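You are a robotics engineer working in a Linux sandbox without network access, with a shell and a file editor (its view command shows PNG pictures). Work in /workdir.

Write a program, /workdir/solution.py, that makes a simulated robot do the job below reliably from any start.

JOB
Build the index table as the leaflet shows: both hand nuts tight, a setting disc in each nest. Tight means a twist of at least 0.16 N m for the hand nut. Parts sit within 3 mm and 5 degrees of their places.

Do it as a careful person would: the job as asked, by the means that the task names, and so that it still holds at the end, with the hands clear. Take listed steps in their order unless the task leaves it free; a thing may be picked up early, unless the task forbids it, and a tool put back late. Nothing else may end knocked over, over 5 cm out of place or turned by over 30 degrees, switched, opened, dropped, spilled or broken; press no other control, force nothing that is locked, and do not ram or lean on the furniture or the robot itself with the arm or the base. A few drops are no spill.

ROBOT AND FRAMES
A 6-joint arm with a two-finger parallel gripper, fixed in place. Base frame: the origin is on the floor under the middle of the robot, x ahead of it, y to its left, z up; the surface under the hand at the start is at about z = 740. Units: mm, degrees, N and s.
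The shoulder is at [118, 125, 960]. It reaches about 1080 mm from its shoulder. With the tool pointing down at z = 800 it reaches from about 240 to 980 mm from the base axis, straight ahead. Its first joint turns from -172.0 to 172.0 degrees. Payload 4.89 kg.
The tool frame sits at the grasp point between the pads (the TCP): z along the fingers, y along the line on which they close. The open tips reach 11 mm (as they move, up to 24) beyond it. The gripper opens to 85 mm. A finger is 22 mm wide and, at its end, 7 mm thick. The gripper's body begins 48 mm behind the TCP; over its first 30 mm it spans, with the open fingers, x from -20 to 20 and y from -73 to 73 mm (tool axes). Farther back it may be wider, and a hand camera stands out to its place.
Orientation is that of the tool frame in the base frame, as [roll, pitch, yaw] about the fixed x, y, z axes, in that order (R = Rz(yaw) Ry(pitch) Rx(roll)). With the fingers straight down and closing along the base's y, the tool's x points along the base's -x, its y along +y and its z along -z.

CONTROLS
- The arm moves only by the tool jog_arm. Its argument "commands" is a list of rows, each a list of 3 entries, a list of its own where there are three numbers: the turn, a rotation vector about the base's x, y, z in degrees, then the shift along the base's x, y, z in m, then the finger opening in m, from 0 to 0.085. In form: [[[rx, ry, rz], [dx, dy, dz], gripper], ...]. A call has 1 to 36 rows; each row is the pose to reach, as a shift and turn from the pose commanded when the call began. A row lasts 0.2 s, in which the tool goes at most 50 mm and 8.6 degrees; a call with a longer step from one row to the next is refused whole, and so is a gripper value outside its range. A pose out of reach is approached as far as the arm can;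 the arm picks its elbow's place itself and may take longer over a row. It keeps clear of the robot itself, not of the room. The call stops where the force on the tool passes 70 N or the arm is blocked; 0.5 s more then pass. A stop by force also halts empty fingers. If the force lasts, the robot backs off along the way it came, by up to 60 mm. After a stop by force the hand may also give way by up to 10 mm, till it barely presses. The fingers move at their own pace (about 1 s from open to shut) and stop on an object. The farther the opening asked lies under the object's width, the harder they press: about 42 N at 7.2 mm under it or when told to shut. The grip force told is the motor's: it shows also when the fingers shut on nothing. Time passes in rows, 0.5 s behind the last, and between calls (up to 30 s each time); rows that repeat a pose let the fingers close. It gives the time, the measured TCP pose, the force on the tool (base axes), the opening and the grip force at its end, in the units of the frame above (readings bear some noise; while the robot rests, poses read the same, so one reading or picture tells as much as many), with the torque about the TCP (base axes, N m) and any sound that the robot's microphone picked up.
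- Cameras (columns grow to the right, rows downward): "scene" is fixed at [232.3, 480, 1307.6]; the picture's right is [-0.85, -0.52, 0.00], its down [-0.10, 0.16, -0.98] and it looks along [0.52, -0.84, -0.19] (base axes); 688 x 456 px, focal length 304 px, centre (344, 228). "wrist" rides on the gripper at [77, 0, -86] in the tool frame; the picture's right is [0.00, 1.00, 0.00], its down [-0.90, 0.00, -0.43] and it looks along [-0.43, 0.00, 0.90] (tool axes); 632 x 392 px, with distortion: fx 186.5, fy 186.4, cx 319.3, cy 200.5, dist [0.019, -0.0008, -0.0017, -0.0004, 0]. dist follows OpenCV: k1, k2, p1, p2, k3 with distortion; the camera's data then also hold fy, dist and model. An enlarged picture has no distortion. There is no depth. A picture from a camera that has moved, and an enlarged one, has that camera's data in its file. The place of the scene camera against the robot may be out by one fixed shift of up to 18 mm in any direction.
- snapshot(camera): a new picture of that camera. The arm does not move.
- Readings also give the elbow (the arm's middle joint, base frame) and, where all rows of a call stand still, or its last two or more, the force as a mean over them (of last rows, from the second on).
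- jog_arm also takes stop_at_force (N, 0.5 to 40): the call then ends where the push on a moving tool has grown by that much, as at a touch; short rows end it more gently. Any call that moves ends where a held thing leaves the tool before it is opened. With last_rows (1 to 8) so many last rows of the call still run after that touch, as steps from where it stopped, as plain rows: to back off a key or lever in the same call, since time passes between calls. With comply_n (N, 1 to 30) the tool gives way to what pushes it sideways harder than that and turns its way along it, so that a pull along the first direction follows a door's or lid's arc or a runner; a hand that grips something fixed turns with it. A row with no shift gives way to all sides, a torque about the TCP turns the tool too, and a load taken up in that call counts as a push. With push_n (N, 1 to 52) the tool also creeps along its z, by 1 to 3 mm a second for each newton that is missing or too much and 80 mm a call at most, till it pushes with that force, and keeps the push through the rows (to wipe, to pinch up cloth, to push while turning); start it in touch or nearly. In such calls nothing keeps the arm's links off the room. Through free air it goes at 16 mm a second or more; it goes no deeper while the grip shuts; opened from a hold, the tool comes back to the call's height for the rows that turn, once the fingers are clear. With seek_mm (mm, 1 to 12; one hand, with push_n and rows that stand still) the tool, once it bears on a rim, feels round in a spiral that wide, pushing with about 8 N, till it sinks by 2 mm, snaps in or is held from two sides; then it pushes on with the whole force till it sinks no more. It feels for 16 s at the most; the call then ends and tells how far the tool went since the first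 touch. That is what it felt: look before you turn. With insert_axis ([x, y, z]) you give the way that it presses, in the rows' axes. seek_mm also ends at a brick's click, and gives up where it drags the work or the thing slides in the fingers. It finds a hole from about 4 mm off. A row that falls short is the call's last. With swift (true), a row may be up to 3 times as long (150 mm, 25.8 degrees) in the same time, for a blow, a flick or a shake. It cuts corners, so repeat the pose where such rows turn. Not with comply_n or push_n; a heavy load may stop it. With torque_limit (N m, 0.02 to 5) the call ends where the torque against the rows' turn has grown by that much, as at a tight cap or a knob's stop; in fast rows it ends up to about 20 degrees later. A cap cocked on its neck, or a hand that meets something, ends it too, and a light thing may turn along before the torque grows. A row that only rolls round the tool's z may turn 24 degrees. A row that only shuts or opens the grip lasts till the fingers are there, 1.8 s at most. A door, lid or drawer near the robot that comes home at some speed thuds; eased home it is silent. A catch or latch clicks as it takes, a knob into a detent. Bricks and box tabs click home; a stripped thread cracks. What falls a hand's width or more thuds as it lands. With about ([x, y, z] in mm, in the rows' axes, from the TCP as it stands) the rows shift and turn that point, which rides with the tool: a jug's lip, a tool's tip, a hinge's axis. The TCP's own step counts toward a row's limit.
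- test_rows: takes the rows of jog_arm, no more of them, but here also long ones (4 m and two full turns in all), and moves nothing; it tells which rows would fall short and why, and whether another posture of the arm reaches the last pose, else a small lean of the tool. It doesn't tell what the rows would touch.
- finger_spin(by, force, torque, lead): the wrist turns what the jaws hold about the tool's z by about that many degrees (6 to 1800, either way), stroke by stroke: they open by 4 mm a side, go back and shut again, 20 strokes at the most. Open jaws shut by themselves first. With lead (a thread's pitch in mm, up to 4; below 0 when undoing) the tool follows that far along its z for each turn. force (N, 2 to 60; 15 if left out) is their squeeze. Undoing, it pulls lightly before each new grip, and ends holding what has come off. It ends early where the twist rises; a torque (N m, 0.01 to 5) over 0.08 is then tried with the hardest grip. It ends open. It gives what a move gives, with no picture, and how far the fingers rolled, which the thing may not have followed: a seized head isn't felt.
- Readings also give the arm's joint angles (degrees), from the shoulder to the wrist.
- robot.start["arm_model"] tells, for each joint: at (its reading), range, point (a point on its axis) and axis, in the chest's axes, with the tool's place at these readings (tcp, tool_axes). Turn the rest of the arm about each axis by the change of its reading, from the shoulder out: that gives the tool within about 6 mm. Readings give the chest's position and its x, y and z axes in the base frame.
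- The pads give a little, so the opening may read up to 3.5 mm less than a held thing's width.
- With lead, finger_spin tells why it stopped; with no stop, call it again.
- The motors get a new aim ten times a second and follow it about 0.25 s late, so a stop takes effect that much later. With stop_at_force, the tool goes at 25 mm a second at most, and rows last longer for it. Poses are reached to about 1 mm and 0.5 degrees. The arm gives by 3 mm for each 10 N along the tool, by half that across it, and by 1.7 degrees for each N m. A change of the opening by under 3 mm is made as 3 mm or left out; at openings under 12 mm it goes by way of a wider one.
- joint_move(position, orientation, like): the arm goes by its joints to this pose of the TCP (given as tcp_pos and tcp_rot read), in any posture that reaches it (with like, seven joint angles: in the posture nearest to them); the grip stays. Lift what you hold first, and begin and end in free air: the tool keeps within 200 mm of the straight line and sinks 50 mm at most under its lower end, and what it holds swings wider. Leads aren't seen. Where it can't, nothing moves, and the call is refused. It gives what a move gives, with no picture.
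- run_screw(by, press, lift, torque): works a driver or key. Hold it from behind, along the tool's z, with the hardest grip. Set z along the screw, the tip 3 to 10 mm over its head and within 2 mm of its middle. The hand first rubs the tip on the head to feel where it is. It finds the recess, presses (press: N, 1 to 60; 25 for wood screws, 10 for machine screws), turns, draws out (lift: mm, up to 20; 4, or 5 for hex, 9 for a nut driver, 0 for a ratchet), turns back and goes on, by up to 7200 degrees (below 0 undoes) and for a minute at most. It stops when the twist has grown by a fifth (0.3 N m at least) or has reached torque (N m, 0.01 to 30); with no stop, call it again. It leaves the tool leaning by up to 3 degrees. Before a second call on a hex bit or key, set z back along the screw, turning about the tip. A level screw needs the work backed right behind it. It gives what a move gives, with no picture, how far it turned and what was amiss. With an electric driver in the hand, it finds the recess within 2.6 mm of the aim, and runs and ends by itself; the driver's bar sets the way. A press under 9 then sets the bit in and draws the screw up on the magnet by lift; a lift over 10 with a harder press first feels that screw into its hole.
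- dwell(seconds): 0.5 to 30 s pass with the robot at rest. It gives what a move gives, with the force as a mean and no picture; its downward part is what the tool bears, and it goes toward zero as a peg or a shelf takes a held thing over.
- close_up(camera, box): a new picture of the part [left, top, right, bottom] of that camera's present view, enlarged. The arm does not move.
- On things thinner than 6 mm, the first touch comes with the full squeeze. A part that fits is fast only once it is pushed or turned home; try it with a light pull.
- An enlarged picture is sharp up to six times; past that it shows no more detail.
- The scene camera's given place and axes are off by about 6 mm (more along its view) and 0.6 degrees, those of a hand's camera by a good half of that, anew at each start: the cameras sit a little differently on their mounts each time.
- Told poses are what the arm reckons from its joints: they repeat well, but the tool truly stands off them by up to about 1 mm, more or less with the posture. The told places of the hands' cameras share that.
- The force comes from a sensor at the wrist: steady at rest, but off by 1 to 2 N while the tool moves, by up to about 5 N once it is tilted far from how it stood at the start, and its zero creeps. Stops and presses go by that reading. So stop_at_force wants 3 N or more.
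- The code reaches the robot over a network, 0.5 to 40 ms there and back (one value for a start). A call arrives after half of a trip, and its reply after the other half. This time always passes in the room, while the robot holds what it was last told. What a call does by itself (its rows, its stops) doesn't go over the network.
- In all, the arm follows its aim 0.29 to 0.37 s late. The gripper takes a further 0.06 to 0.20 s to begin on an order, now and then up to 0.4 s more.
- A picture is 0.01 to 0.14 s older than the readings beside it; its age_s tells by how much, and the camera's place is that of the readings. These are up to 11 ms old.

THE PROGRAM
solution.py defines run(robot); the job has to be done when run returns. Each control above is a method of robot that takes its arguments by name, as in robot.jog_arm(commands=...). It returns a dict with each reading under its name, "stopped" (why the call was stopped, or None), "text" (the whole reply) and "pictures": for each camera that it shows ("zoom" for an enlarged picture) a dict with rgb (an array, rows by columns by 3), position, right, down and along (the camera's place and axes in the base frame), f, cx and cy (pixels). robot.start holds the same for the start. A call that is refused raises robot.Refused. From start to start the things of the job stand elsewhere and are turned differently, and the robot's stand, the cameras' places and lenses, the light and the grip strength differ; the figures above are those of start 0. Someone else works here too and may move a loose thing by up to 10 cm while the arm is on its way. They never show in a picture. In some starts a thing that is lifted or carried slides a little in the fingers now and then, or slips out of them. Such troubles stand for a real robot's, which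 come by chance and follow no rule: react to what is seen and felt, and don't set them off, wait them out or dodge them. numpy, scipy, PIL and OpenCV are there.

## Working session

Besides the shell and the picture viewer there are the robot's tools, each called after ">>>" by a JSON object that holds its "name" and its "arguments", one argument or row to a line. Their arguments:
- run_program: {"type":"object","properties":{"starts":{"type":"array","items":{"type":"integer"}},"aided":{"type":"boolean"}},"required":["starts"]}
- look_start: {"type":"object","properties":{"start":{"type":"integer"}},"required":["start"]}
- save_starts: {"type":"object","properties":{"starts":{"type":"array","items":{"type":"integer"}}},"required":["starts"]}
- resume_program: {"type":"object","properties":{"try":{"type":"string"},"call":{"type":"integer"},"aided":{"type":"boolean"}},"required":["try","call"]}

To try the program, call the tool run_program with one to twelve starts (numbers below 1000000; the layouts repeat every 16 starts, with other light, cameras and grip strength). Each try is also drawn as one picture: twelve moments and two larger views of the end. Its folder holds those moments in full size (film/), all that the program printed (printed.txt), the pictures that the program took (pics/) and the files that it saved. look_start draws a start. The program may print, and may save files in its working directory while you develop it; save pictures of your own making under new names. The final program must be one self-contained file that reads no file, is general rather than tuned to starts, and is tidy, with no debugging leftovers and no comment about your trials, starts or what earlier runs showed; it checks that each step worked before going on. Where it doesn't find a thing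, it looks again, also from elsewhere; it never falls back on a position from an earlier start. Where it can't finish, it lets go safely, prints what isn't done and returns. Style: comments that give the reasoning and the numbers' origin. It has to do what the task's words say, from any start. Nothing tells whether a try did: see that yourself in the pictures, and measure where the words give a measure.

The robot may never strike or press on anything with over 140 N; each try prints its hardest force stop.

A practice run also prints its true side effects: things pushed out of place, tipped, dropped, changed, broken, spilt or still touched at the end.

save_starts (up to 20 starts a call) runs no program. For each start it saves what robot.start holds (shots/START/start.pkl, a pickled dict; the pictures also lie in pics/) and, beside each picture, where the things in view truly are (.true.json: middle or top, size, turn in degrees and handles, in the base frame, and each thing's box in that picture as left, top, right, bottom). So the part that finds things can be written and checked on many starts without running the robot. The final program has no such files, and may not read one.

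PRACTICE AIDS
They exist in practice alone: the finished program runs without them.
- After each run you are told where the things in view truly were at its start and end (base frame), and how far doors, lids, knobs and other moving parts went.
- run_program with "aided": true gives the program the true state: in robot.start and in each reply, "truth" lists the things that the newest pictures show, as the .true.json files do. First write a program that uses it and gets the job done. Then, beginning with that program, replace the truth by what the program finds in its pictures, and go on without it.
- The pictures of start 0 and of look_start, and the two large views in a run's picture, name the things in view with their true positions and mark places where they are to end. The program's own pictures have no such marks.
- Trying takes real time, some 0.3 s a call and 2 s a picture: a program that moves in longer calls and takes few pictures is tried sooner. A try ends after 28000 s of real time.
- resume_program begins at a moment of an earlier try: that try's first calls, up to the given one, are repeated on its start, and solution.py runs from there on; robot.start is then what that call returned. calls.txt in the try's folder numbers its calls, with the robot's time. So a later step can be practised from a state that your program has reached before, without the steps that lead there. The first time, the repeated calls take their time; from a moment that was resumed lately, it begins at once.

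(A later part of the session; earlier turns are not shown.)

>>> {"name": "run_program", "arguments": {
  "starts": [16,18,19,20,21,22,32,38]
}}

```text
start 16: the program ran to its end; ended at 998 s after 572 calls; force stops 0; side effects: none; picture: runs/034_start16/film.png
truly, at the start (base frame, mm): bed plate middle [569.0, -499.0, 788.0], turned -135.0 degrees; short bush middle [418.0, -468.0, 745.0], turned -4.0 degrees; tall bush middle [525.0, -370.0, 748.0], turned 145.0 degrees; driver wheel middle [278.0, -668.0, 759.0], turned -130.0 degrees; star wheel middle [420.0, -814.0, 755.0], turned -38.0 degrees; toothed pulley middle [619.0, -663.0, 750.0], turned -164.0 degrees; dial plate middle [714.0, -206.0, 753.0], turned -17.0 degrees; disc nest middle [924.0, -320.0, 748.0], turned -65.0 degrees; setting disc middle [179.0, -769.0, 746.0], turned 38.0 degrees; disc nest middle [909.0, -84.0, 748.0], turned -22.0 degrees; setting disc middle [461.0, -954.0, 746.0], turned 161.0 degrees; disc nest middle [949.0, -184.0, 748.0], turned -151.0 degrees; setting disc middle [205.0, -879.0, 746.0], turned -129.0 degrees; disc nest middle [937.0, -499.0, 748.0], turned -10.0 degrees; setting disc middle [361.0, -943.0, 746.0], turned 30.0 degrees; hand nut middle [459.0, -420.0, 750.0], turned 65.0 degrees
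truly, at the end (base frame, mm): bed plate middle [569.0, -498.0, 788.0], turned -135.0 degrees; driver wheel middle [526.0, -542.0, 786.0], turned -135.0 degrees; star wheel middle [608.0, -459.0, 788.0], turned -45.0 degrees; toothed pulley middle [534.0, -534.0, 808.0], turned -47.0 degrees; dial plate middle [608.0, -460.0, 810.0], turned -45.0 degrees; disc nest middle [660.0, -459.0, 813.0], turned -50.0 degrees; setting disc middle [660.0, -459.0, 823.0], turned 113.0 degrees; disc nest middle [556.0, -460.0, 813.0], turned -21.0 degrees; setting disc middle [608.0, -511.0, 823.0], turned -151.0 degrees; disc nest middle [607.0, -408.0, 813.0], turned 180.0 degrees; setting disc middle [556.0, -460.0, 823.0], turned -53.0 degrees; disc nest middle [608.0, -511.0, 813.0], turned -25.0 degrees; setting disc middle [607.0, -408.0, 823.0], turned 60.0 degrees; hand nut middle [534.0, -534.0, 829.0], turned 69.0 degrees; hand nut middle [608.0, -460.0, 834.0], turned -111.0 degrees; leaflet middle [754.0, -765.0, 873.0], turned -139.0 degrees
hand nut on the driver post: injected drop at 71 mm
hand nut on the star post: injected drop at 21 mm
hand nut on the star post: the hand nut lies out of reach
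setting disc 1: injected drop at 107 mm
All steps are done.

start 18: the program ran to its end; ended at 1186 s after 458 calls; force stops 0; side effects: none; picture: runs/034_start18/film.png
truly, at the start (base frame, mm): bed plate middle [475.0, -461.0, 788.0], turned -135.0 degrees; short bush middle [283.0, -351.0, 745.0], turned 46.0 degrees; tall bush middle [388.0, -221.0, 748.0], turned -139.0 degrees; driver wheel middle [207.0, -564.0, 759.0], turned -131.0 degrees; star wheel middle [296.0, -749.0, 755.0], turned -142.0 degrees; toothed pulley middle [344.0, -417.0, 750.0], turned 105.0 degrees; dial plate middle [583.0, -195.0, 753.0], turned -135.0 degrees; disc nest middle [824.0, -365.0, 748.0], turned -20.0 degrees; setting disc middle [89.0, -643.0, 746.0], turned 150.0 degrees; disc nest middle [388.0, -321.0, 748.0], turned -12.0 degrees; setting disc middle [153.0, -724.0, 746.0], turned -15.0 degrees; disc nest middle [814.0, -183.0, 748.0], turned 67.0 degrees; setting disc middle [187.0, -812.0, 746.0], turned -46.0 degrees; disc nest middle [665.0, -77.0, 748.0], turned 160.0 degrees; setting disc middle [365.0, -900.0, 746.0], turned 96.0 degrees; hand nut middle [57.0, -567.0, 750.0], turned 118.0 degrees
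truly, at the end (base frame, mm): bed plate middle [475.0, -461.0, 788.0], turned -135.0 degrees; driver wheel middle [431.0, -503.0, 786.0], turned -137.0 degrees; toothed pulley middle [439.0, -496.0, 808.0], turned -136.0 degrees; dial plate middle [514.0, -422.0, 810.0], turned -136.0 degrees; disc nest middle [824.0, -365.0, 748.0], turned -20.0 degrees; setting disc middle [89.0, -643.0, 746.0], turned 150.0 degrees; disc nest middle [388.0, -321.0, 748.0], turned -12.0 degrees; setting disc middle [153.0, -724.0, 746.0], turned -15.0 degrees; disc nest middle [814.0, -183.0, 748.0], turned 67.0 degrees; setting disc middle [187.0, -812.0, 746.0], turned -46.0 degrees; disc nest middle [665.0, -77.0, 748.0], turned 160.0 degrees; setting disc middle [365.0, -900.0, 746.0], turned 96.0 degrees; hand nut middle [439.0, -496.0, 829.0], turned 143.0 degrees; hand nut middle [664.0, -582.0, 756.0], turned -30.0 degrees; leaflet middle [652.0, -725.0, 873.0], turned -144.0 degrees
toothed pulley: the toothed pulley isn't where it was
injected driver turn
hand nut on the driver post: injected drop at 66 mm
hand nut on the star post: the hand nut isn't where it was
hand nut on the star post: the arm was stopped on its way
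hand nut on the star post: the hand nut lies out of reach
hand nut on the star post: the hand nut lies out of reach
Not done (no hand nut was found): hand nut on the star post, disc nest 1, disc nest 2, disc nest 3, disc nest 4, setting disc 1, setting disc 2, setting disc 3, setting disc 4

start 19: the program ran to its end; ended at 2119 s after 918 calls; force stops 0; side effects: none; picture: runs/034_start19/film.png
truly, at the start (base frame, mm): bed plate middle [457.0, -428.0, 788.0], turned 51.0 degrees; tall bush middle [357.0, -297.0, 748.0], turned -44.0 degrees; driver wheel middle [228.0, -561.0, 759.0], turned 134.0 degrees; star wheel middle [296.0, -727.0, 755.0], turned 55.0 degrees; toothed pulley middle [629.0, -447.0, 750.0], turned 46.0 degrees; dial plate middle [612.0, -189.0, 753.0], turned -133.0 degrees; disc nest middle [665.0, -339.0, 748.0], turned -122.0 degrees; setting disc middle [148.0, -763.0, 746.0], turned -26.0 degrees; disc nest middle [907.0, -206.0, 748.0], turned 18.0 degrees; setting disc middle [157.0, -908.0, 746.0], turned 131.0 degrees; disc nest middle [750.0, -410.0, 748.0], turned -18.0 degrees; setting disc middle [280.0, -899.0, 746.0], turned -9.0 degrees; disc nest middle [766.0, -120.0, 748.0], turned 162.0 degrees; setting disc middle [99.0, -594.0, 746.0], turned 98.0 degrees; hand nut middle [252.0, -387.0, 750.0], turned -139.0 degrees; hand nut middle [467.0, -623.0, 750.0], turned -70.0 degrees
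truly, at the end (base frame, mm): bed plate middle [456.0, -428.0, 788.0], turned 51.0 degrees; driver wheel middle [495.0, -380.0, 786.0], turned 52.0 degrees; toothed pulley middle [488.0, -389.0, 808.0], turned 52.0 degrees; dial plate middle [422.0, -470.0, 810.0], turned -131.0 degrees; disc nest middle [418.0, -419.0, 813.0], turned -153.0 degrees; setting disc middle [370.0, -473.0, 823.0], turned 49.0 degrees; disc nest middle [474.0, -467.0, 813.0], turned 68.0 degrees; setting disc middle [473.0, -467.0, 823.0], turned -114.0 degrees; disc nest middle [370.0, -473.0, 813.0], turned 11.0 degrees; setting disc middle [425.0, -522.0, 823.0], turned -100.0 degrees; disc nest middle [425.0, -522.0, 813.0], turned 121.0 degrees; setting disc middle [418.0, -419.0, 823.0], turned 127.0 degrees; hand nut middle [422.0, -470.0, 834.0], turned -77.0 degrees; hand nut middle [488.0, -389.0, 829.0], turned -31.0 degrees; leaflet middle [637.0, -717.0, 873.0], turned -127.0 degrees
injected driver turn
hand nut on the driver post: the hand nut isn't where it was
hand nut on the star post: injected drop at 22 mm
hand nut on the star post: the hand nut lies out of reach
hand nut on the star post: the hand nut isn't where it was
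hand nut on the star post: the arm was stopped on its way
disc nest 1: the part left the fingers
disc nest 4: injected drop at 86 mm
disc nest 4: the disc nest isn't where it was
setting disc 3: injected drop at 53 mm
setting disc 4: injected drop at 119 mm
setting disc 4: the setting disc isn't where it was
All steps are done.

start 20: the program ran to its end; ended at 437 s after 194 calls; force stops 0; side effects: none; picture: runs/034_start20/film.png
truly, at the start (base frame, mm): bed plate middle [505.0, -515.0, 788.0], turned -132.0 degrees; driver wheel middle [150.0, -559.0, 759.0], turned -34.0 degrees; star wheel middle [339.0, -697.0, 755.0], turned -119.0 degrees; dial plate middle [604.0, -207.0, 753.0], turned -137.0 degrees; setting disc middle [212.0, -735.0, 746.0], turned 41.0 degrees; setting disc middle [65.0, -806.0, 746.0], turned -162.0 degrees; disc nest middle [787.0, -143.0, 748.0], turned 55.0 degrees; setting disc middle [297.0, -971.0, 746.0], turned -105.0 degrees; setting disc middle [302.0, -834.0, 746.0], turned 61.0 degrees; hand nut middle [93.0, -717.0, 750.0], turned -6.0 degrees
truly, at the end (base frame, mm): bed plate middle [505.0, -515.0, 788.0], turned -132.0 degrees; driver wheel middle [315.0, -541.0, 769.0], turned 109.0 degrees; star wheel middle [339.0, -697.0, 755.0], turned -119.0 degrees; dial plate middle [604.0, -207.0, 753.0], turned -137.0 degrees; disc nest middle [934.0, -372.0, 748.0], turned 15.0 degrees; setting disc middle [212.0, -735.0, 746.0], turned 41.0 degrees; disc nest middle [423.0, -367.0, 748.0], turned -130.0 degrees; setting disc middle [65.0, -806.0, 746.0], turned -162.0 degrees; disc nest middle [787.0, -143.0, 748.0], turned 55.0 degrees; setting disc middle [297.0, -971.0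, 746.0], turned -105.0 degrees; disc nest middle [717.0, -35.0, 748.0], turned 31.0 degrees; setting disc middle [302.0, -834.0, 746.0], turned 61.0 degrees; hand nut middle [93.0, -717.0, 750.0], turned -6.0 degrees; hand nut middle [664.0, -336.0, 750.0], turned -103.0 degrees
driver wheel: injected drop at 111 mm
driver wheel: the driver wheel isn't where it was
Not done (no driver wheel was found): driver wheel, star wheel, toothed pulley, hand nut on the driver post, dial plate, hand nut on the star post, disc nest 1, disc nest 2, disc nest 3, disc nest 4, setting disc 1, setting disc 2, setting disc 3, setting disc 4

start 21: the program ran to its end; ended at 1930 s after 832 calls; force stops 0; side effects: none; picture: runs/034_start21/film.png
truly, at the start (base frame, mm): bed plate middle [475.0, -542.0, 788.0], turned -130.0 degrees; short bush middle [470.0, -718.0, 745.0], turned -26.0 degrees; tall bush middle [397.0, -395.0, 748.0], turned 116.0 degrees; driver wheel middle [132.0, -655.0, 759.0], turned -21.0 degrees; star wheel middle [352.0, -772.0, 755.0], turned -130.0 degrees; toothed pulley middle [347.0, -421.0, 750.0], turned 44.0 degrees; dial plate middle [581.0, -257.0, 753.0], turned -129.0 degrees; disc nest middle [778.0, -123.0, 748.0], turned -74.0 degrees; setting disc middle [56.0, -802.0, 746.0], turned -84.0 degrees; disc nest middle [804.0, -480.0, 748.0], turned -24.0 degrees; setting disc middle [219.0, -802.0, 746.0], turned -126.0 degrees; disc nest middle [758.0, -301.0, 748.0], turned 61.0 degrees; setting disc middle [382.0, -968.0, 746.0], turned 60.0 degrees; disc nest middle [703.0, -423.0, 748.0], turned -42.0 degrees; setting disc middle [292.0, -929.0, 746.0], turned -154.0 degrees; hand nut middle [206.0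, -519.0, 750.0], turned 133.0 degrees
truly, at the end (base frame, mm): bed plate middle [475.0, -542.0, 788.0], turned -130.0 degrees; driver wheel middle [436.0, -589.0, 786.0], turned -130.0 degrees; toothed pulley middle [443.0, -580.0, 808.0], turned 140.0 degrees; dial plate middle [510.0, -500.0, 810.0], turned -129.0 degrees; disc nest middle [459.0, -505.0, 813.0], turned 88.0 degrees; setting disc middle [458.0, -505.0, 823.0], turned -24.0 degrees; disc nest middle [562.0, -494.0, 813.0], turned 18.0 degrees; setting disc middle [515.0, -551.0, 823.0], turned -95.0 degrees; disc nest middle [505.0, -448.0, 813.0], turned 31.0 degrees; setting disc middle [505.0, -448.0, 823.0], turned -53.0 degrees; disc nest middle [516.0, -551.0, 813.0], turned 126.0 degrees; setting disc middle [561.0, -494.0, 823.0], turned -79.0 degrees; hand nut middle [510.0, -499.0, 834.0], turned -32.0 degrees; hand nut middle [443.0, -580.0, 829.0], turned 12.0 degrees; leaflet middle [642.0, -783.0, 873.0], turned -142.0 degrees
hand nut on the star post: injected drop at 116 mm
disc nest 1: injected drop at 84 mm
disc nest 1: the disc nest isn't where it was
disc nest 1: the disc nest isn't where it was
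disc nest 1: the disc nest isn't where it was
disc nest 2: injected drop at 42 mm
disc nest 4: injected drop at 52 mm
disc nest 4: the disc nest isn't where it was
setting disc 3: injected drop at 111 mm
All steps are done.

start 22: the program ran to its end; ended at 1515 s after 548 calls; force stops 0; side effects: none; picture: runs/034_start22/film.png
truly, at the start (base frame, mm): bed plate middle [502.0, -498.0, 788.0], turned -137.0 degrees; short bush middle [695.0, -491.0, 745.0], turned 46.0 degrees; tall bush middle [478.0, -302.0, 748.0], turned -100.0 degrees; driver wheel middle [226.0, -604.0, 759.0], turned -136.0 degrees; star wheel middle [355.0, -729.0, 755.0], turned -127.0 degrees; toothed pulley middle [273.0, -478.0, 750.0], turned -65.0 degrees; dial plate middle [651.0, -175.0, 753.0], turned 40.0 degrees; disc nest middle [699.0, -362.0, 748.0], turned 23.0 degrees; setting disc middle [181.0, -867.0, 746.0], turned -17.0 degrees; disc nest middle [843.0, -400.0, 748.0], turned 37.0 degrees; setting disc middle [427.0, -883.0, 746.0], turned 179.0 degrees; disc nest middle [758.0, -77.0, 748.0], turned 127.0 degrees; setting disc middle [157.0, -731.0, 746.0], turned 172.0 degrees; disc nest middle [822.0, -306.0, 748.0], turned 39.0 degrees; setting disc middle [581.0, -592.0, 746.0], turned -40.0 degrees; hand nut middle [117.0, -665.0, 750.0], turned -136.0 degrees
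truly, at the end (base frame, mm): bed plate middle [502.0, -498.0, 788.0], turned -137.0 degrees; driver wheel middle [457.0, -539.0, 786.0], turned -137.0 degrees; toothed pulley middle [465.0, -532.0, 808.0], turned 44.0 degrees; dial plate middle [543.0, -460.0, 810.0], turned 41.0 degrees; disc nest middle [699.0, -362.0, 748.0], turned 23.0 degrees; setting disc middle [181.0, -867.0, 746.0], turned -17.0 degrees; disc nest middle [843.0, -400.0, 748.0], turned 37.0 degrees; setting disc middle [427.0, -883.0, 746.0], turned 179.0 degrees; disc nest middle [758.0, -77.0, 748.0], turned 127.0 degrees; setting disc middle [157.0, -731.0, 746.0], turned 172.0 degrees; disc nest middle [822.0, -306.0, 748.0], turned 39.0 degrees; setting disc middle [581.0, -592.0, 746.0], turned -40.0 degrees; hand nut middle [465.0, -532.0, 829.0], turned -131.0 degrees; hand nut middle [431.0, -392.0, 753.0], turned -16.0 degrees; leaflet middle [743.0, -683.0, 873.0], turned -136.0 degrees
injected driver turn
hand nut on the driver post: injected drop at 104 mm
hand nut on the driver post: the hand nut isn't where it was
hand nut on the star post: the hand nut lies out of reach
hand nut on the star post: the fingers met something on the way down
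hand nut on the star post: the fingers met something on the way down
hand nut on the star post: the fingers met something on the way down
hand nut on the star post: the fingers met something on the way down
hand nut on the star post: the fingers met something on the way down
hand nut on the star post: the fingers met something on the way down
hand nut on the star post: the fingers met something on the way down
hand nut on the star post: the fingers met something on the way down
hand nut on the star post: the fingers met something on the way down
hand nut on the star post: the fingers met something on the way down
hand nut on the star post: the fingers met something on the way down
Not done (the fingers met something on the way down): hand nut on the star post, disc nest 1, disc nest 2, disc nest 3, disc nest 4, setting disc 1, setting disc 2, setting disc 3, setting disc 4

start 32: the program ran to its end; ended at 1969 s after 859 calls; force stops 0; side effects: none; picture: runs/034_start32/film.png
truly, at the start (base frame, mm): bed plate middle [569.0, -499.0, 788.0], turned -135.0 degrees; short bush middle [418.0, -468.0, 745.0], turned -4.0 degrees; tall bush middle [525.0, -370.0, 748.0], turned 145.0 degrees; driver wheel middle [278.0, -668.0, 759.0], turned -130.0 degrees; star wheel middle [420.0, -814.0, 755.0], turned -38.0 degrees; toothed pulley middle [619.0, -663.0, 750.0], turned -164.0 degrees; dial plate middle [714.0, -206.0, 753.0], turned -17.0 degrees; disc nest middle [924.0, -320.0, 748.0], turned -65.0 degrees; setting disc middle [180.0, -769.0, 746.0], turned 38.0 degrees; disc nest middle [909.0, -84.0, 748.0], turned -22.0 degrees; setting disc middle [461.0, -954.0, 746.0], turned 161.0 degrees; disc nest middle [949.0,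 -184.0, 748.0], turned -151.0 degrees; setting disc middle [205.0, -879.0, 746.0], turned -129.0 degrees; disc nest middle [937.0, -499.0, 748.0], turned -10.0 degrees; setting disc middle [361.0, -942.0, 746.0], turned 30.0 degrees; hand nut middle [459.0, -420.0, 750.0], turned 65.0 degrees
truly, at the end (base frame, mm): bed plate middle [569.0, -498.0, 788.0], turned -135.0 degrees; driver wheel middle [526.0, -542.0, 786.0], turned -135.0 degrees; toothed pulley middle [534.0, -534.0, 808.0], turned -43.0 degrees; dial plate middle [608.0, -460.0, 810.0], turned -45.0 degrees; disc nest middle [660.0, -459.0, 813.0], turned -35.0 degrees; setting disc middle [660.0, -459.0, 823.0], turned 84.0 degrees; disc nest middle [556.0, -460.0, 813.0], turned -6.0 degrees; setting disc middle [609.0, -511.0, 823.0], turned 176.0 degrees; disc nest middle [608.0, -407.0, 813.0], turned 180.0 degrees; setting disc middle [556.0, -460.0, 823.0], turned -54.0 degrees; disc nest middle [608.0, -511.0, 813.0], turned -25.0 degrees; setting disc middle [608.0, -407.0, 823.0], turned 75.0 degrees; hand nut middle [534.0, -534.0, 829.0], turned 68.0 degrees; hand nut middle [608.0, -459.0, 834.0], turned -155.0 degrees; leaflet middle [754.0, -764.0, 873.0], turned -139.0 degrees
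injected driver turn
hand nut on the driver post: injected drop at 87 mm
hand nut on the star post: injected drop at 53 mm
hand nut on the star post: the hand nut lay upside down
disc nest 4: injected drop at 4 mm
setting disc 2: injected drop at 21 mm
setting disc 3: injected drop at 26 mm
All steps are done.

start 38: the program ran to its end; ended at 531 s after 240 calls; force stops 0; side effects: none; picture: runs/034_start38/film.png
truly, at the start (base frame, mm): bed plate middle [502.0, -498.0, 788.0], turned -137.0 degrees; short bush middle [695.0, -490.0, 745.0], turned 46.0 degrees; tall bush middle [478.0, -301.0, 748.0], turned -100.0 degrees; driver wheel middle [226.0, -604.0, 759.0], turned -136.0 degrees; star wheel middle [355.0, -729.0, 755.0], turned -127.0 degrees; toothed pulley middle [273.0, -478.0, 750.0], turned -65.0 degrees; dial plate middle [651.0, -175.0, 753.0], turned 40.0 degrees; disc nest middle [699.0, -362.0, 748.0], turned 23.0 degrees; setting disc middle [182.0, -867.0, 746.0], turned -17.0 degrees; disc nest middle [843.0, -399.0, 748.0], turned 37.0 degrees; setting disc middle [427.0, -883.0, 746.0], turned 179.0 degrees; disc nest middle [758.0, -77.0, 748.0], turned 127.0 degrees; setting disc middle [157.0, -731.0, 746.0], turned 172.0 degrees; disc nest middle [822.0, -306.0, 748.0], turned 39.0 degrees; setting disc middle [581.0, -592.0, 746.0], turned -40.0 degrees; hand nut middle [117.0, -665.0, 750.0], turned -136.0 degrees
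truly, at the end (base frame, mm): bed plate middle [502.0, -498.0, 788.0], turned -137.0 degrees; tall bush middle [542.0, -460.0, 765.0], turned -89.0 degrees; driver wheel middle [458.0, -539.0, 786.0], turned -137.0 degrees; star wheel middle [437.0, -682.0, 767.0], turned -90.0 degrees; toothed pulley middle [273.0, -478.0, 750.0], turned -65.0 degrees; dial plate middle [651.0, -175.0, 753.0], turned 40.0 degrees; disc nest middle [699.0, -362.0, 748.0], turned 23.0 degrees; setting disc middle [182.0, -867.0, 746.0], turned -17.0 degrees; disc nest middle [843.0, -399.0, 748.0], turned 37.0 degrees; setting disc middle [427.0, -883.0, 746.0], turned 179.0 degrees; setting disc middle [157.0, -731.0, 746.0], turned 172.0 degrees; disc nest middle [822.0, -306.0, 748.0], turned 39.0 degrees; setting disc middle [581.0, -592.0, 746.0], turned -40.0 degrees; hand nut middle [117.0, -665.0, 750.0], turned -136.0 degrees; hand nut middle [434.0, -357.0, 750.0], turned -8.0 degrees; leaflet middle [743.0, -683.0, 873.0], turned -136.0 degrees
driver wheel: the driver wheel isn't where it was
star wheel: injected drop at 98 mm
star wheel: the star wheel isn't where it was
Not done (no star wheel was found): star wheel, toothed pulley, hand nut on the driver post, dial plate, hand nut on the star post, disc nest 1, disc nest 2, disc nest 3, disc nest 4, setting disc 1, setting disc 2, setting disc 3, setting disc 4
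```

```bash
cd /workdir; ls; wc -l src/*.py; cat mk.sh; ls runs | tail -20
```

```text
dev
mk.sh
pics
runs
shots
solution.py
src
start0
  241 src/a_shapes.py
  276 src/b_vision.py
  169 src/c_arm.py
  375 src/d_bench.py
  616 src/e_job.py
   66 src/z_dev.py
 1743 total
#!/bin/bash
cd /workdir; cat src/[a-e]_*.py > dev/sol.py; cp dev/sol.py solution.py
[ "$1" = final ] || cat src/z_dev.py >> solution.py
python3 -c "import ast;ast.parse(open('solution.py').read())" && (python3 -m pyflakes dev/sol.py 2>/dev/null; wc -l dev/sol.py)
030_start37
030_start38
031_start32
031_start37
031_start38
032_start16
032_start18
032_start19
032_start20
032_start21
032_start22
033_start20
034_start16
034_start18
034_start19
034_start20
034_start21
034_start22
034_start32
034_start38
```

```bash
cd /workdir; cat src/a_shapes.py; cat src/b_vision.py
```

```text
"""Builds the index table as its leaflet shows.

The wrist camera does all the looking.  Each part is a set of 3-D edges that is fitted to enlarged
pictures; the bed plate, seen from several sides, also calibrates the camera's mount.  Parts are
lowered under a force stop, and each step is checked by depth and by a picture.

Units are mm, degrees, N and N m, in the base frame.  A thing's pose is the vector
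[x, y, z of the middle of its foot, yaw, tilt about x, tilt about y].
"""
from collections import namedtuple
from dataclasses import dataclass, replace
from functools import reduce
from itertools import product

import cv2
import numpy as np
from scipy.spatial.transform import Rotation

UP = np.array([0.0, 0.0, 1.0])
ROUGH_TABLE_Z = 740.0      # from the task; the calibration measures it


class Setback(Exception):
    """A step went wrong in a way that looking again and repeating it may put right."""


class GiveUp(Exception):
    """A step can't be done."""


# ---------------------------------------------------------------------------- geometry

def wrap(angle, period=360.0):
    return (angle + period / 2) % period - period / 2


def heading(angle):
    a = np.radians(angle)
    return np.stack([np.cos(a), np.sin(a), 0 * a], -1)


def bearing(p):
    return np.degrees(np.arctan2(p[..., 1], p[..., 0]))


def turn(vector):
    return Rotation.from_rotvec(vector, degrees=True).as_matrix()


def turn_of(matrix):
    return Rotation.from_matrix(matrix).as_rotvec(degrees=True)


def attitude(pose):
    return turn([pose[4], pose[5], 0]) @ turn(pose[3] * UP)


def level(position, yaw=0.0):
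    return np.r_[position, yaw, 0.0, 0.0]


def tilt(pose):
    return np.hypot(pose[4], pose[5])


def apart(a, b):
    """Horizontal distance."""
    return np.linalg.norm(a[..., :2] - b[..., :2], axis=-1)


def grid(reach, step):
    g = np.arange(-round(reach / step), round(reach / step) + 1) * step
    return np.stack(np.meshgrid(g, g, [0.0]), -1).reshape(-1, 3)


def fingertip(opening):
    """How far the tips lie beyond the TCP: they swing on 57 mm links, from 11 mm (open) to 24 (shut)."""
    return 11 + (np.sqrt(57.15 ** 2 - (opening / 2 - 5.3) ** 2) - 43.3) * 13 / 13.6


# ---------------------------------------------------------------------------- the parts
# Sizes were measured in enlarged pictures.  An edge is a table of rows [point, tangent].  A chamfer
# is listed with both its edges, as the light decides which of the two shows.

def chain(points):
    step = np.diff(points, axis=0)
    return np.c_[points[:-1] + step / 2, step / np.linalg.norm(step, axis=1, keepdims=True)]


def line(a, b, z, n):
    return chain(np.c_[np.linspace(a, b, n + 1), np.full(n + 1, z)])


def arc(radius, z, n, at=(0, 0), span=(0, 360)):
    a = span[0] + (np.arange(n) + 0.5) * (span[1] - span[0]) / n
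    return np.c_[radius * heading(a) + [*at, z], heading(a + 90)]


def rings(n, *radius_z, at=(0, 0)):
    return np.vstack([arc(radius, z, n, at) for radius, z in radius_z])


def copies(edge, *angles):
    return np.vstack([(edge.reshape(-1, 3) @ turn(a * UP).T).reshape(-1, 6) for a in angles])


def mirrored(edge):
    return np.vstack([edge, edge * [1, -1, 1, 1, -1, 1]])


def knob_outline(z):
    a = np.linspace(0, 360, 97)
    return chain(heading(a) * (15.67 + 1.45 * np.cos(np.radians(8 * a)))[:, None] + z * UP)


@dataclass(eq=False)
class Kind:
    name: str
    centred: list           # edges that look the same at any yaw
    solids: list            # upright cylinders (x, y, radius, bottom, top) that hide or obstruct
    turning: list = ()      # edges that tell the yaw
    period: float = 0       # the turn after which it looks the same; 0 for a round part
    count: int = 1
    width: float = 0        # what the gripper reads on it
    tips: float = 0         # height of the fingertips over its foot in the grip
    blob: tuple = (0, 0)    # range of the largest circle within its outline
    face: object = None     # a ring on which its colour is read
    colour: tuple = ()      # ranges of blueness, greenness and brightness against the table's
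    slack: float = 0.3      # how far a true edge may lie from these
    on_side: "Kind" = None  # how it looks after a fall, if it can come to rest like that
    reverse: "Kind" = None  # how it looks with top and underside swapped, if they differ
    turned: "Kind" = None   # for a fallen part: what a quarter turn in the hand makes of it

    def __post_init__(self):
        self.edges = np.vstack([*self.centred, *self.turning])
        self.n_centred = sum(len(e) for e in self.centred)
        self.radius = np.linalg.norm(self.edges[:, :2], axis=1).max()
        self.height = self.edges[:, 2].max()
        self.cloud = np.vstack([arc(r, top, int(r) + 4, (x, y))[:, :3] for x, y, radius, _, top in self.solids
                                for r in np.arange(radius, 0, -8)])


def bush(name, height, tips, width, colour):
    return Kind(name, [rings(40, (12.5, height), (13, height - 0.5)), rings(30, (7.15, height), (6.3, height - 0.85))],
                [(0, 0, 13, 0, height - 0.5)], width=width, tips=tips, blob=(9, 19), face=arc(10, height, 40), colour=colour)


PALE = ((-0.17, -0.04), (-0.04, 0.03), (0.8, 9))
BRASS = ((-0.7, -0.135), (-0.03, 0.25), (0.6, 9))
CORNERS = (45, 135, 225, 315)
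PEG_CIRCLE = 52.0
STAR_POST = np.array([-55.0, 0.0, 97.0])      # the tips of the posts; the bed's x points to its stripe
DRIVER_POST = np.array([50.0, 0.0, 92.0])
STRIPE_X = 115.5
BED_TOP = 16.0
BED_SIZE = np.array([150, 75, BED_TOP])       # from the middle of its foot

TALL_BUSH = bush("tall bush", 16, 7, 25.7, ((-0.24, -0.07), (0.01, 0.09), (1.0, 9)))
SHORT_BUSH = bush("short bush", 10, 3, 24.7, ((-0.7, -0.17), (-0.12, 0.005), (0.3, 9)))
DRIVER = Kind("driver wheel", [arc(6.1, 39, 30)],
              [(0, 0, 17, 0, 32), (0, 0, 14, 32, 39), (0, 0, 61, 0, 15), (55, 0, 27, 0, 5), (74, 0, 3, 5, 15)],
              [arc(61.05, 15, 70, span=(48, 312)), mirrored(line((48, 39.3), (77, 10.3), 5, 14)),
               arc(3.45, 15, 16, (74.25, 0))],
              period=360, width=33.6, tips=18, blob=(54, 72), face=arc(24, 15, 40), colour=((-1, -0.15), (-1, -0.09), (0.3, 9)))
STAR = Kind("star wheel", [arc(6.1, 31, 30)], [(0, 0, 17, 0, 24), (0, 0, 14, 24, 31), (0, 0, 74, 0, 8)],
            [copies(arc(61.8, 8, 20, (105, 0), (143, 217)), 0, 90, 180, 270),
             copies(mirrored(line((32, 4.3), (72, 4.3), 8, 10)), *CORNERS)],
            period=90, width=33.1, tips=11, blob=(22, 52), face=arc(22, 8, 40), colour=((-0.15, 0.15), (0.09, 2), (0.2, 9)))
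PULLEY = Kind("toothed pulley", [rings(40, (20.05, 20), (6.3, 20))], [(0, 0, 20, 0, 20)],
              width=40.1, tips=6, blob=(16, 25), face=arc(13, 20, 40), colour=PALE)
NUT = Kind("hand nut", [arc(4.25, 21, 30)], [(0, 0, 17, 0, 21)], [knob_outline(21)], period=45, count=2,
           width=31.9, tips=9, blob=(9, 21), face=arc(9, 21, 40), colour=((-0.15, 0.02), (-0.06, 0.03), (0, 1.3)))
DIAL = Kind("dial plate", [arc(82.1, 8, 70), rings(20, (17.3, 26), (18, 25.3), (6.4, 25.3), (7.1, 26))],
            [(0, 0, 18, 8, 25.5), (0, 0, 82, 0, 8), *[(*PEG_CIRCLE * heading(a)[:2], 7, 8, 15) for a in CORNERS]],
            [copies(rings(16, (6.8, 16), (8, 14.8), at=(PEG_CIRCLE, 0)), *CORNERS)],
            period=90, width=35.3, tips=11, blob=(70, 92), face=arc(70, 8, 40), colour=PALE)
NEST = Kind("disc nest", [arc(28.6, 16, 80), rings(30, (25.4, 15.2), (26.2, 16), (8.3, 11.4), (9, 12))],
            [(0, 0, 28.5, 0, 11.5)], count=4, width=56.4, tips=3.5, blob=(24, 35), face=arc(16, 12, 40), colour=PALE)
DISC = Kind("setting disc", [rings(60, (24.05, 12), (25, 11)), rings(20, *[(r, 12) for r in (21.05, 20.45, 18.05, 17.45)])],
            [(0, 0, 25, 0, 11.5)], count=4, width=49.7, tips=5.5, blob=(21, 32), face=arc(12, 12, 40),
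            colour=BRASS)
PARTS = (TALL_BUSH, SHORT_BUSH, DRIVER, STAR, PULLEY, NUT, DIAL, NEST, DISC)


def add_falls(kind, rims, **underside):
    """On its side a part has its top towards +x and shows the upper halves of its rims.  One with an
    underside of its own can also lie upside down."""
    r = max(kind.width / 2, np.abs(rims[:, 0]).max())
    edges = (rims.reshape(-1, 3) @ turn([0, 90, 0]).T).reshape(-1, 6) + [-kind.height / 2, 0, r, 0, 0, 0]
    kind.on_side = replace(kind, centred=[], turning=[edges[edges[:, 2] > r]], solids=[(0, 0, r, 0, r)],
                           period=360 if underside else 180, face=arc(2, 2 * r, 6), turned=kind)
    if underside:
        kind.reverse = replace(kind, **underside, reverse=kind, turned=kind.on_side)


add_falls(TALL_BUSH, rings(60, (12.9, 0.3), (12.9, 15.7)))
add_falls(SHORT_BUSH, rings(60, (12.9, 0.3), (12.9, 9.7)))
add_falls(DISC, rings(60, (24.8, 0.5), (24.8, 11.5)))
add_falls(NEST, rings(60, (28.2, 0.4), (28.5, 16)), centred=[arc(28.2, 16, 40), arc(8.3, 16, 60)], face=arc(16, 16, 40),
          solids=[(0, 0, 28.2, 0, 15.5)])
add_falls(PULLEY, np.vstack([rings(60, (20, 0), (20, 20)), arc(6.3, 20, 24)]),
          centred=[rings(40, (20.05, 20), (6.3, 11.5))], face=arc(18, 20, 40), solids=[(0, 0, 20, 0, 11.5)])
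add_falls(NUT, rings(60, (9.3, 0), (15.7, 9), (15.7, 21)),
          centred=[rings(30, (4.2, 21), (9.3, 21))], turning=[knob_outline(12)], face=arc(12, 12, 40),
          solids=[(0, 0, 17, 0, 12), (0, 0, 9, 12, 21)])
# A nut lies on its lobes at any roll, so its rims are only roughly known; its brass boss tells it instead.
NUT.on_side = NUT.reverse.turned = replace(NUT.on_side, slack=0.9, face=arc(2, 25, 6, (-7.5, 0)), colour=BRASS)

BED = Kind("bed plate", [],
           [(post[0], 0, radius, BED_TOP, post[2] - drop) for post in (STAR_POST, DRIVER_POST)
            for radius, drop in ((6, 14), (2.4, 0))],
           [line((105, -70), (105, 70), 16.3, 30), line((126, -70), (126, 70), 16.3, 30),
            mirrored(line((-140, 75), (140, 75), 14.5, 40)), copies(line((150, -68), (150, 68), 14.5, 20), 0, 180),
            arc(3.1, STAR_POST[2], 24, STAR_POST[:2]), arc(3.1, DRIVER_POST[2], 24, DRIVER_POST[:2])], period=360)
BED.cloud = np.vstack([BED.cloud, [p + BED_TOP * UP for p in grid(150, 7.5) if abs(p[1]) <= 75]])


@dataclass(eq=False)
class Thing:
    kind: Kind
    pose: np.ndarray

    def at(self, points):
        """Points of the thing's own frame in the base frame."""
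        return points @ attitude(self.pose).T + self.pose[:3]

    def edges(self, rows=slice(None)):
        edges = self.kind.edges[rows]
        return self.at(edges[:, :3]), edges[:, 3:] @ attitude(self.pose).T

    def solids(self):
        """The cylinders stay upright, so on a tilted thing they end at the low side of their tops."""
        slope = np.sin(np.radians(tilt(self.pose)))
        return [(*middle[:2], radius, bottom + self.pose[2], middle[2] - slope * radius)
                for x, y, radius, bottom, top in self.kind.solids for middle in [self.at(np.array([x, y, top]))]]

    @property
    def middle(self):
        return self.at(self.kind.height / 2 * UP)


# ---------------------------------------------------------------------------- pictures

def sample(image, uv):
    """The image's values at any array of pixel positions (cv2.remap wants them in short rows)."""
    flat = uv.reshape(-1, 2).astype(np.float32)
    rows = np.pad(flat, ((0, 1024 - len(flat) % 1024), (0, 0))).reshape(-1, 1024, 2)
    values = cv2.remap(image, rows, None, cv2.INTER_LINEAR).reshape(-1, *image.shape[2:])
    return values[:len(flat)].reshape(uv.shape[:-1] + image.shape[2:])


def tint(rgb):
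    """Blueness, greenness and brightness; the first two hardly depend on the exposure."""
    r, g, b = np.moveaxis(np.float32(rgb), -1, 0)
    total = r + g + b + 20
    return np.stack([(b - r) / total, (2 * g - r - b) / total, total], -1)


class View:
    """A wrist picture with the place of the camera and of the fingers."""

    def __init__(self, picture, tcp, tool, opening, mount):
        self.rgb = picture["rgb"]
        self.tcp, self.tool, self.opening = tcp, tool, opening
        self.told_eye = np.array(picture["position"], float)
        self.told_axes = Rotation.from_matrix([picture[k] for k in ("right", "down", "along")]).as_matrix()
        self.focal = np.array([picture["f"], picture.get("fy", picture["f"])])
        self.centre = np.array([picture["cx"], picture["cy"]])
        self.distortion = picture.get("dist")
        # The root lifts the contrast of dark parts against their shadows.
        self.image = cv2.GaussianBlur(np.sqrt(np.float32(self.rgb) * 255), (0, 0), 1.0)
        self.fields = {}
        self.remount(mount)

    def remount(self, mount):
        """Corrects the told place of the camera: a shift and a turn in its own axes, and a tilt of the
        whole hand about the base's x and y, which the joints' readings miss by up to half a degree."""
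        droop = turn([*mount[6:], 0])
        self.eye = self.tcp + droop @ (self.told_eye + mount[:3] @ self.told_axes - self.tcp)
        self.axes = turn(mount[3:6]) @ self.told_axes @ droop.T

    def project(self, points):
        c = (points - self.eye) @ self.axes.T
        xy = c[..., :2] / np.maximum(c[..., 2:], 1e-3)
        if self.distortion is not None:
            k1, k2, p1, p2, _ = self.distortion
            r2 = np.minimum((xy ** 2).sum(-1, keepdims=True), 9)
            xy = xy * (1 + k1 * r2 + k2 * r2 ** 2 + 2 * (xy @ [p2, p1])[..., None]) + r2 * [p2, p1]
        return xy * self.focal + self.centre

    def scale(self, points):
        """Pixels per mm."""
        return self.focal[0] / np.maximum((points - self.eye) @ self.axes[2], 10)

    def normals(self, points, tangents):
        t = self.project(points + 0.1 * tangents) - self.project(points)
        return t[:, ::-1] * [1, -1] / (np.linalg.norm(t, axis=1, keepdims=True) + 1e-9)

    def sees(self, points, solids=()):
        """Which points lie in the picture, hidden neither by one of the solids nor by the gripper."""
        uv = self.project(points)
        seen = ((uv > 3) & (uv < np.array(self.rgb.shape[1::-1]) - 4)).all(-1)
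        ray = self.eye - points
        for x, y, radius, bottom, top in solids:
            enter, leave = (np.clip((z - points[..., 2]) / ray[..., 2], 0, 1) for z in (bottom, top - 0.5))
            off, flat = points[..., :2] - [x, y], ray[..., :2]
            nearest = np.clip(-(off * flat).sum(-1) / ((flat ** 2).sum(-1) + 1e-9), enter, leave)
            seen &= (leave <= enter) | (np.linalg.norm(off + nearest[..., None] * flat, axis=-1) > radius + 0.5)
        # The fingers fill the slab |x| < 11 of the tool frame and thicken towards the palm.
        eye, ray = (self.eye - self.tcp) @ self.tool, -ray @ self.tool
        for x in (13, 6, 0, -6, -13):
            t = (x - eye[0]) / np.minimum(ray[..., 0], -1e-6)
            outside = np.abs(eye[1] + t * ray[..., 1]) - self.opening / 2
            behind = fingertip(self.opening) + 2 - eye[2] - t * ray[..., 2]
            seen &= ~((t < 1) & (behind > 0) & ((behind > 55) | ((outside > -1.5) & (outside < 12 + behind))))
        return seen

    def field(self, blur):
        """Edge directions as doubled angles, so that dark-on-light and light-on-dark count alike.
        Their length levels off at 1, so that a faint edge counts nearly as much as a strong one."""
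        blur = round(max(blur, 1.0), 1)
        if blur not in self.fields:
            image = cv2.GaussianBlur(self.image, (0, 0), blur / 2)
            gx, gy = cv2.Sobel(image, -1, 1, 0) / 8, cv2.Sobel(image, -1, 0, 1) / 8
            xx, yy, xy = (gx * gx).sum(2), (gy * gy).sum(2), (gx * gy).sum(2)
            faint = 25 / (3 + blur)      # the slope of a step of some 30 grey levels
            field = np.dstack([xx - yy, 2 * xy]) / (xx + yy + faint ** 2)[..., None]
            self.fields[blur] = cv2.GaussianBlur(field, (0, 0), blur / 2)
        return self.fields[blur]

    def match(self, points, tangents, shifts, step, solids):
        """How well the edges lie on those of the picture, for each of the shifts."""
        seen = self.sees(points, solids)
        nx, ny = self.normals(points, tangents)[seen].T
        field = self.field(step * self.scale(points.mean(0)))
        scores = [(sample(field, self.project(points[seen] + some[:, None])) * np.c_[nx * nx - ny * ny, 2 * nx * ny])
                  .sum((1, 2)) for some in np.array_split(shifts, len(shifts) // 4000 + 1)]
        return np.concatenate(scores) / max(seen.sum(), len(points) / 3)

    def edges_near(self, points, tangents, window):
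        """For each point the picture's edge within about `window` mm: its place, normal and weight (0 to 1)."""
        uv, normal = self.project(points), self.normals(points, tangents)
        width = max(window * self.scale(points.mean(0)), 1.5)
        along = np.arange(-np.ceil(2 * width) - 2, np.ceil(2 * width) + 3) / 2
        profile = sample(self.image, uv[:, None] + along[:, None] * normal[:, None])
        slope = np.linalg.norm(profile[:, 2:] - profile[:, :-2], axis=2)
        before, middle, after, along = slope[:, :-2], slope[:, 1:-1], slope[:, 2:], along[2:-2]
        peak = (middle >= before) & (middle > after)
        best = np.arange(len(uv)), (peak * middle * np.exp(-(along / width) ** 2)).argmax(1)
        a, b, c = before[best], middle[best], after[best]
        offset = along[best[1]] + np.clip((a - c) / np.minimum(a - 2 * b + c, -1e-6) / 4, -0.5, 0.5)
        return uv + offset[:, None] * normal, normal, peak[best] * b ** 2 / (b ** 2 + 25)

    def table_tint(self, blueness=None):
        """The table's tint, which tells the camera's colour cast and exposure, or None if it isn't in view.
        Unless its blueness is known, it is taken to be the bluest large area."""
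        t = tint(cv2.blur(self.rgb, (5, 5))).reshape(-1, 3)
        t = t[(t[:, 2] > np.percentile(t[:, 2], 10)) & (np.abs(t[:, 1]) < 0.08)]
        if blueness is None:
            blueness = np.percentile(t[:, 0], 93)
        t = t[np.abs(t[:, 0] - blueness) < 0.03]       # the floor is at least 0.05 less blue, even in shadow
        return np.median(t, 0) if len(t) > 4000 else None


def peaks(scores, shifts, n, gap):
    """The indices of the n best scores whose shifts lie at least `gap` apart."""
    scores = scores.copy()
    for _ in range(n):
        yield scores.argmax()
        scores[np.linalg.norm(shifts - shifts[scores.argmax()], axis=1) < gap] = -np.inf


def search(view, kind, pose, reach, step, yaws=None, solids=()):
    """The best pose on a grid of shifts and turns around the given one."""
    spots = [np.zeros(3)]
    if kind.n_centred and reach > 3 * step:
        shifts = grid(reach, step)
        scores = view.match(*Thing(kind, pose).edges(slice(kind.n_centred)), shifts, step, solids)
        spots, reach = shifts[list(peaks(scores, shifts, 3, 5))], 2 * step
    loyalty = 0.004 * (yaws is not None)      # where the edges that tell the yaw are hidden, the given one stays
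    if not kind.period:
        yaws = [0]
    elif yaws is None:
        yaws = np.arange(0, kind.period, np.degrees(2 * step / kind.radius))
    shifts, found = grid(reach, step), []
    for spot in spots:
        for yaw in yaws:
            thing = Thing(kind, pose + level(spot, yaw))
            scores = view.match(*thing.edges(), shifts, step, [*solids, *thing.solids()])
            found.append((scores.max() - loyalty * abs(yaw), thing.pose + level(shifts[scores.argmax()])))
    return max(found, key=lambda f: f[0])[1]


def fit(views, kind, pose, spread, windows, solids=()):
    """Draws the edges onto the pictures' by robust least squares, in shrinking windows (mm).

    `spread` tells how far each entry of the pose may plausibly move (0 holds it).  Entries past the
    sixth are the camera's mount.  Returns them and the share of the edges that was found."""
    spread = np.array(spread, float)
    free, x = np.flatnonzero(spread), np.array(pose, float)

    def misses(x):
        if len(x) > 6:
            for view in views:
                view.remount(x[6:])
        points = Thing(kind, x).edges()[0]
        return np.concatenate([((view.project(points[seen]) - uv) * normal).sum(1) / view.scale(points[seen])
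                               for view, seen, uv, normal, _ in found])

    for window in np.maximum(windows, kind.slack):
        thing = Thing(kind, x)
        points, tangents = thing.edges()
        visible = [(view, view.sees(points, [*solids, *thing.solids()])) for view in views]
        found = [(view, seen, *view.edges_near(points[seen], tangents[seen], window))
                 for view, seen in visible if seen.sum() >= 10]
        if not found:
            return x, 0.0
        strength, miss = np.concatenate([f[4] for f in found]), misses(x)
        slope = np.stack([(misses(x + 0.01 * np.eye(len(x))[k]) - miss) / 0.01 for k in free], 1)
        change = np.zeros(len(free))
        for _ in range(6):
            weight = strength / (1 + ((miss + slope @ change) * 3 / window) ** 2) ** 2 / 0.5 ** 2
            change = np.linalg.solve(slope.T @ (slope * weight[:, None]) + np.diag(spread[free] ** -2),
                                     -slope.T @ (weight * miss) - (x - pose)[free] / spread[free] ** 2)
        x[free] += change
        miss = misses(x)
    close = np.abs(miss) < max(kind.slack, 0.8 / views[0].scale(x[:3]))
    return x, (strength * close).sum() / max(len(miss), len(points) / 3)


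def locate(view, kind, pose, reach, yaws=None, solids=()):
    """Finds a thing near a pose, keeping its height and tilt.  Returns its pose and the share of edges found."""
    pixel = 1 / view.scale(pose[:3])
    spread = [5, 5, 0, 5 * bool(kind.period), 0, 0]
    pose = search(view, kind, pose, reach, max(1.2, pixel), yaws, solids)
    if kind.period:
        pose, _ = fit([view], kind, pose, spread, (2, 1.2), solids)
    # A second, fine search keeps the fit from settling on the wrong edge of a chamfer.
    pose = search(view, kind, pose, 1.5, max(0.25, pixel / 2), [0], solids)
    return fit([view], kind, pose, spread, (0.5, 0.35, 0.35), solids)


def refine(views, kind, pose, solids=()):
    """Fits a thing's height and tilt as well."""
    return fit(views, kind, pose, [5, 5, 5, 5 * bool(kind.period), 5, 5], (0.8, 0.5, 0.35, 0.35), solids)


def colour_miss(view, thing, table_tint, shifts=np.zeros(3)):
    """How far the thing's colour lies outside that of its kind (0 within), for each of the shifts."""
    ring = thing.at(thing.kind.face[:, :3])
    seen = view.sees(ring, thing.solids())
    if not seen.any():
        return 1.0
    rgb = np.median(sample(view.rgb, view.project(ring[seen] + shifts[..., None, :])), -2)
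    colour, (low, high) = against(tint(rgb), table_tint), np.transpose(thing.kind.colour)
    return np.abs(colour - np.clip(colour, low, high)) @ [1, 1, 0.1]


def against(tints, table_tint):
    return (tints - table_tint * [1, 1, 0]) / [1, 1, table_tint[2]]


# The table is mapped on square cells that cover the arm's whole reach.
CELL = 2.5
_AXIS = np.arange(-1200, 1200, CELL, dtype=np.float32)
CELLS = np.stack(np.meshgrid(_AXIS, _AXIS, [np.float32(0)], indexing="ij"), -1)[:, :, 0]


def cell_of(points):
    index = np.clip(np.rint((points[..., :2] - _AXIS[0]) / CELL).astype(int), 0, len(_AXIS) - 1)
    return index[..., 0], index[..., 1]


def depth_within(mask):
    return np.minimum(cv2.distanceTransform(np.uint8(mask), cv2.DIST_L2, 5), 400) * CELL


class Plan:
    """A picture redrawn as seen from straight above, true for things at height z."""

    def __init__(self, view, z, blueness):
        points = CELLS + np.float32([0, 0, z])
        self.seen = cv2.dilate(np.uint8(view.sees(points[::8, ::8])), np.ones((3, 3))).repeat(8, 0).repeat(8, 1) > 0
        self.seen[self.seen] = view.sees(points[self.seen])
        self.table_tint = view.table_tint(blueness)
        self.tints = np.zeros(points.shape, np.float32)
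        if self.table_tint is not None:
            rgb = sample(cv2.GaussianBlur(view.rgb, (0, 0), 0.7), view.project(points[self.seen]))
            self.tints[self.seen] = against(tint(rgb), self.table_tint)
        # Grey things are about 0.11 less blue than the table.  Small blue patches are bores or highlights.
        blue, green, bright = np.moveaxis(self.tints, -1, 0)
        bare = (blue > -0.06) & (np.abs(green) < 0.07) & (bright > 0.5)
        _, labels, stats, _ = cv2.connectedComponentsWithStats(np.uint8(bare), connectivity=4)
        self.bare = bare & (stats[:, 4] * CELL ** 2 > 3000)[labels]

    def blobs(self):
        """Middle and radius of the largest circles that fit into whatever covers the table."""
        depth = depth_within(~self.bare)
        smooth = cv2.GaussianBlur(depth, (0, 0), 0.7)
        tops = (smooth == cv2.dilate(smooth, np.ones((9, 9)))) & (depth > 8) & (depth < 100) & self.seen
        blobs = []
        for radius, middle in sorted(zip(depth[tops], CELLS[tops].astype(float)), key=lambda b: -b[0]):
            if all(apart(middle, other) > size for other, size in blobs):
                blobs.append((middle, radius))
        return blobs

    def stripes(self):
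        """Middle and direction across of orange bars of about 21 x 150 mm.  Glare pales the orange."""
        for blueness in (-0.14, -0.18, -0.26):
            _, labels, stats, _ = cv2.connectedComponentsWithStats(
                np.uint8((self.tints[..., 0] < blueness) & (self.tints[..., 2] > 0.7)))
            for k in np.flatnonzero(np.abs(stats[:, 4] * CELL ** 2 - 3500) < 1500):
                middle, size, angle = cv2.minAreaRect(CELLS[labels == k][:, :2].copy())
                if min(size) < 32 and 130 < max(size) < 170:
                    yield np.r_[middle, 0], angle + 90 * (size[0] > size[1])
```

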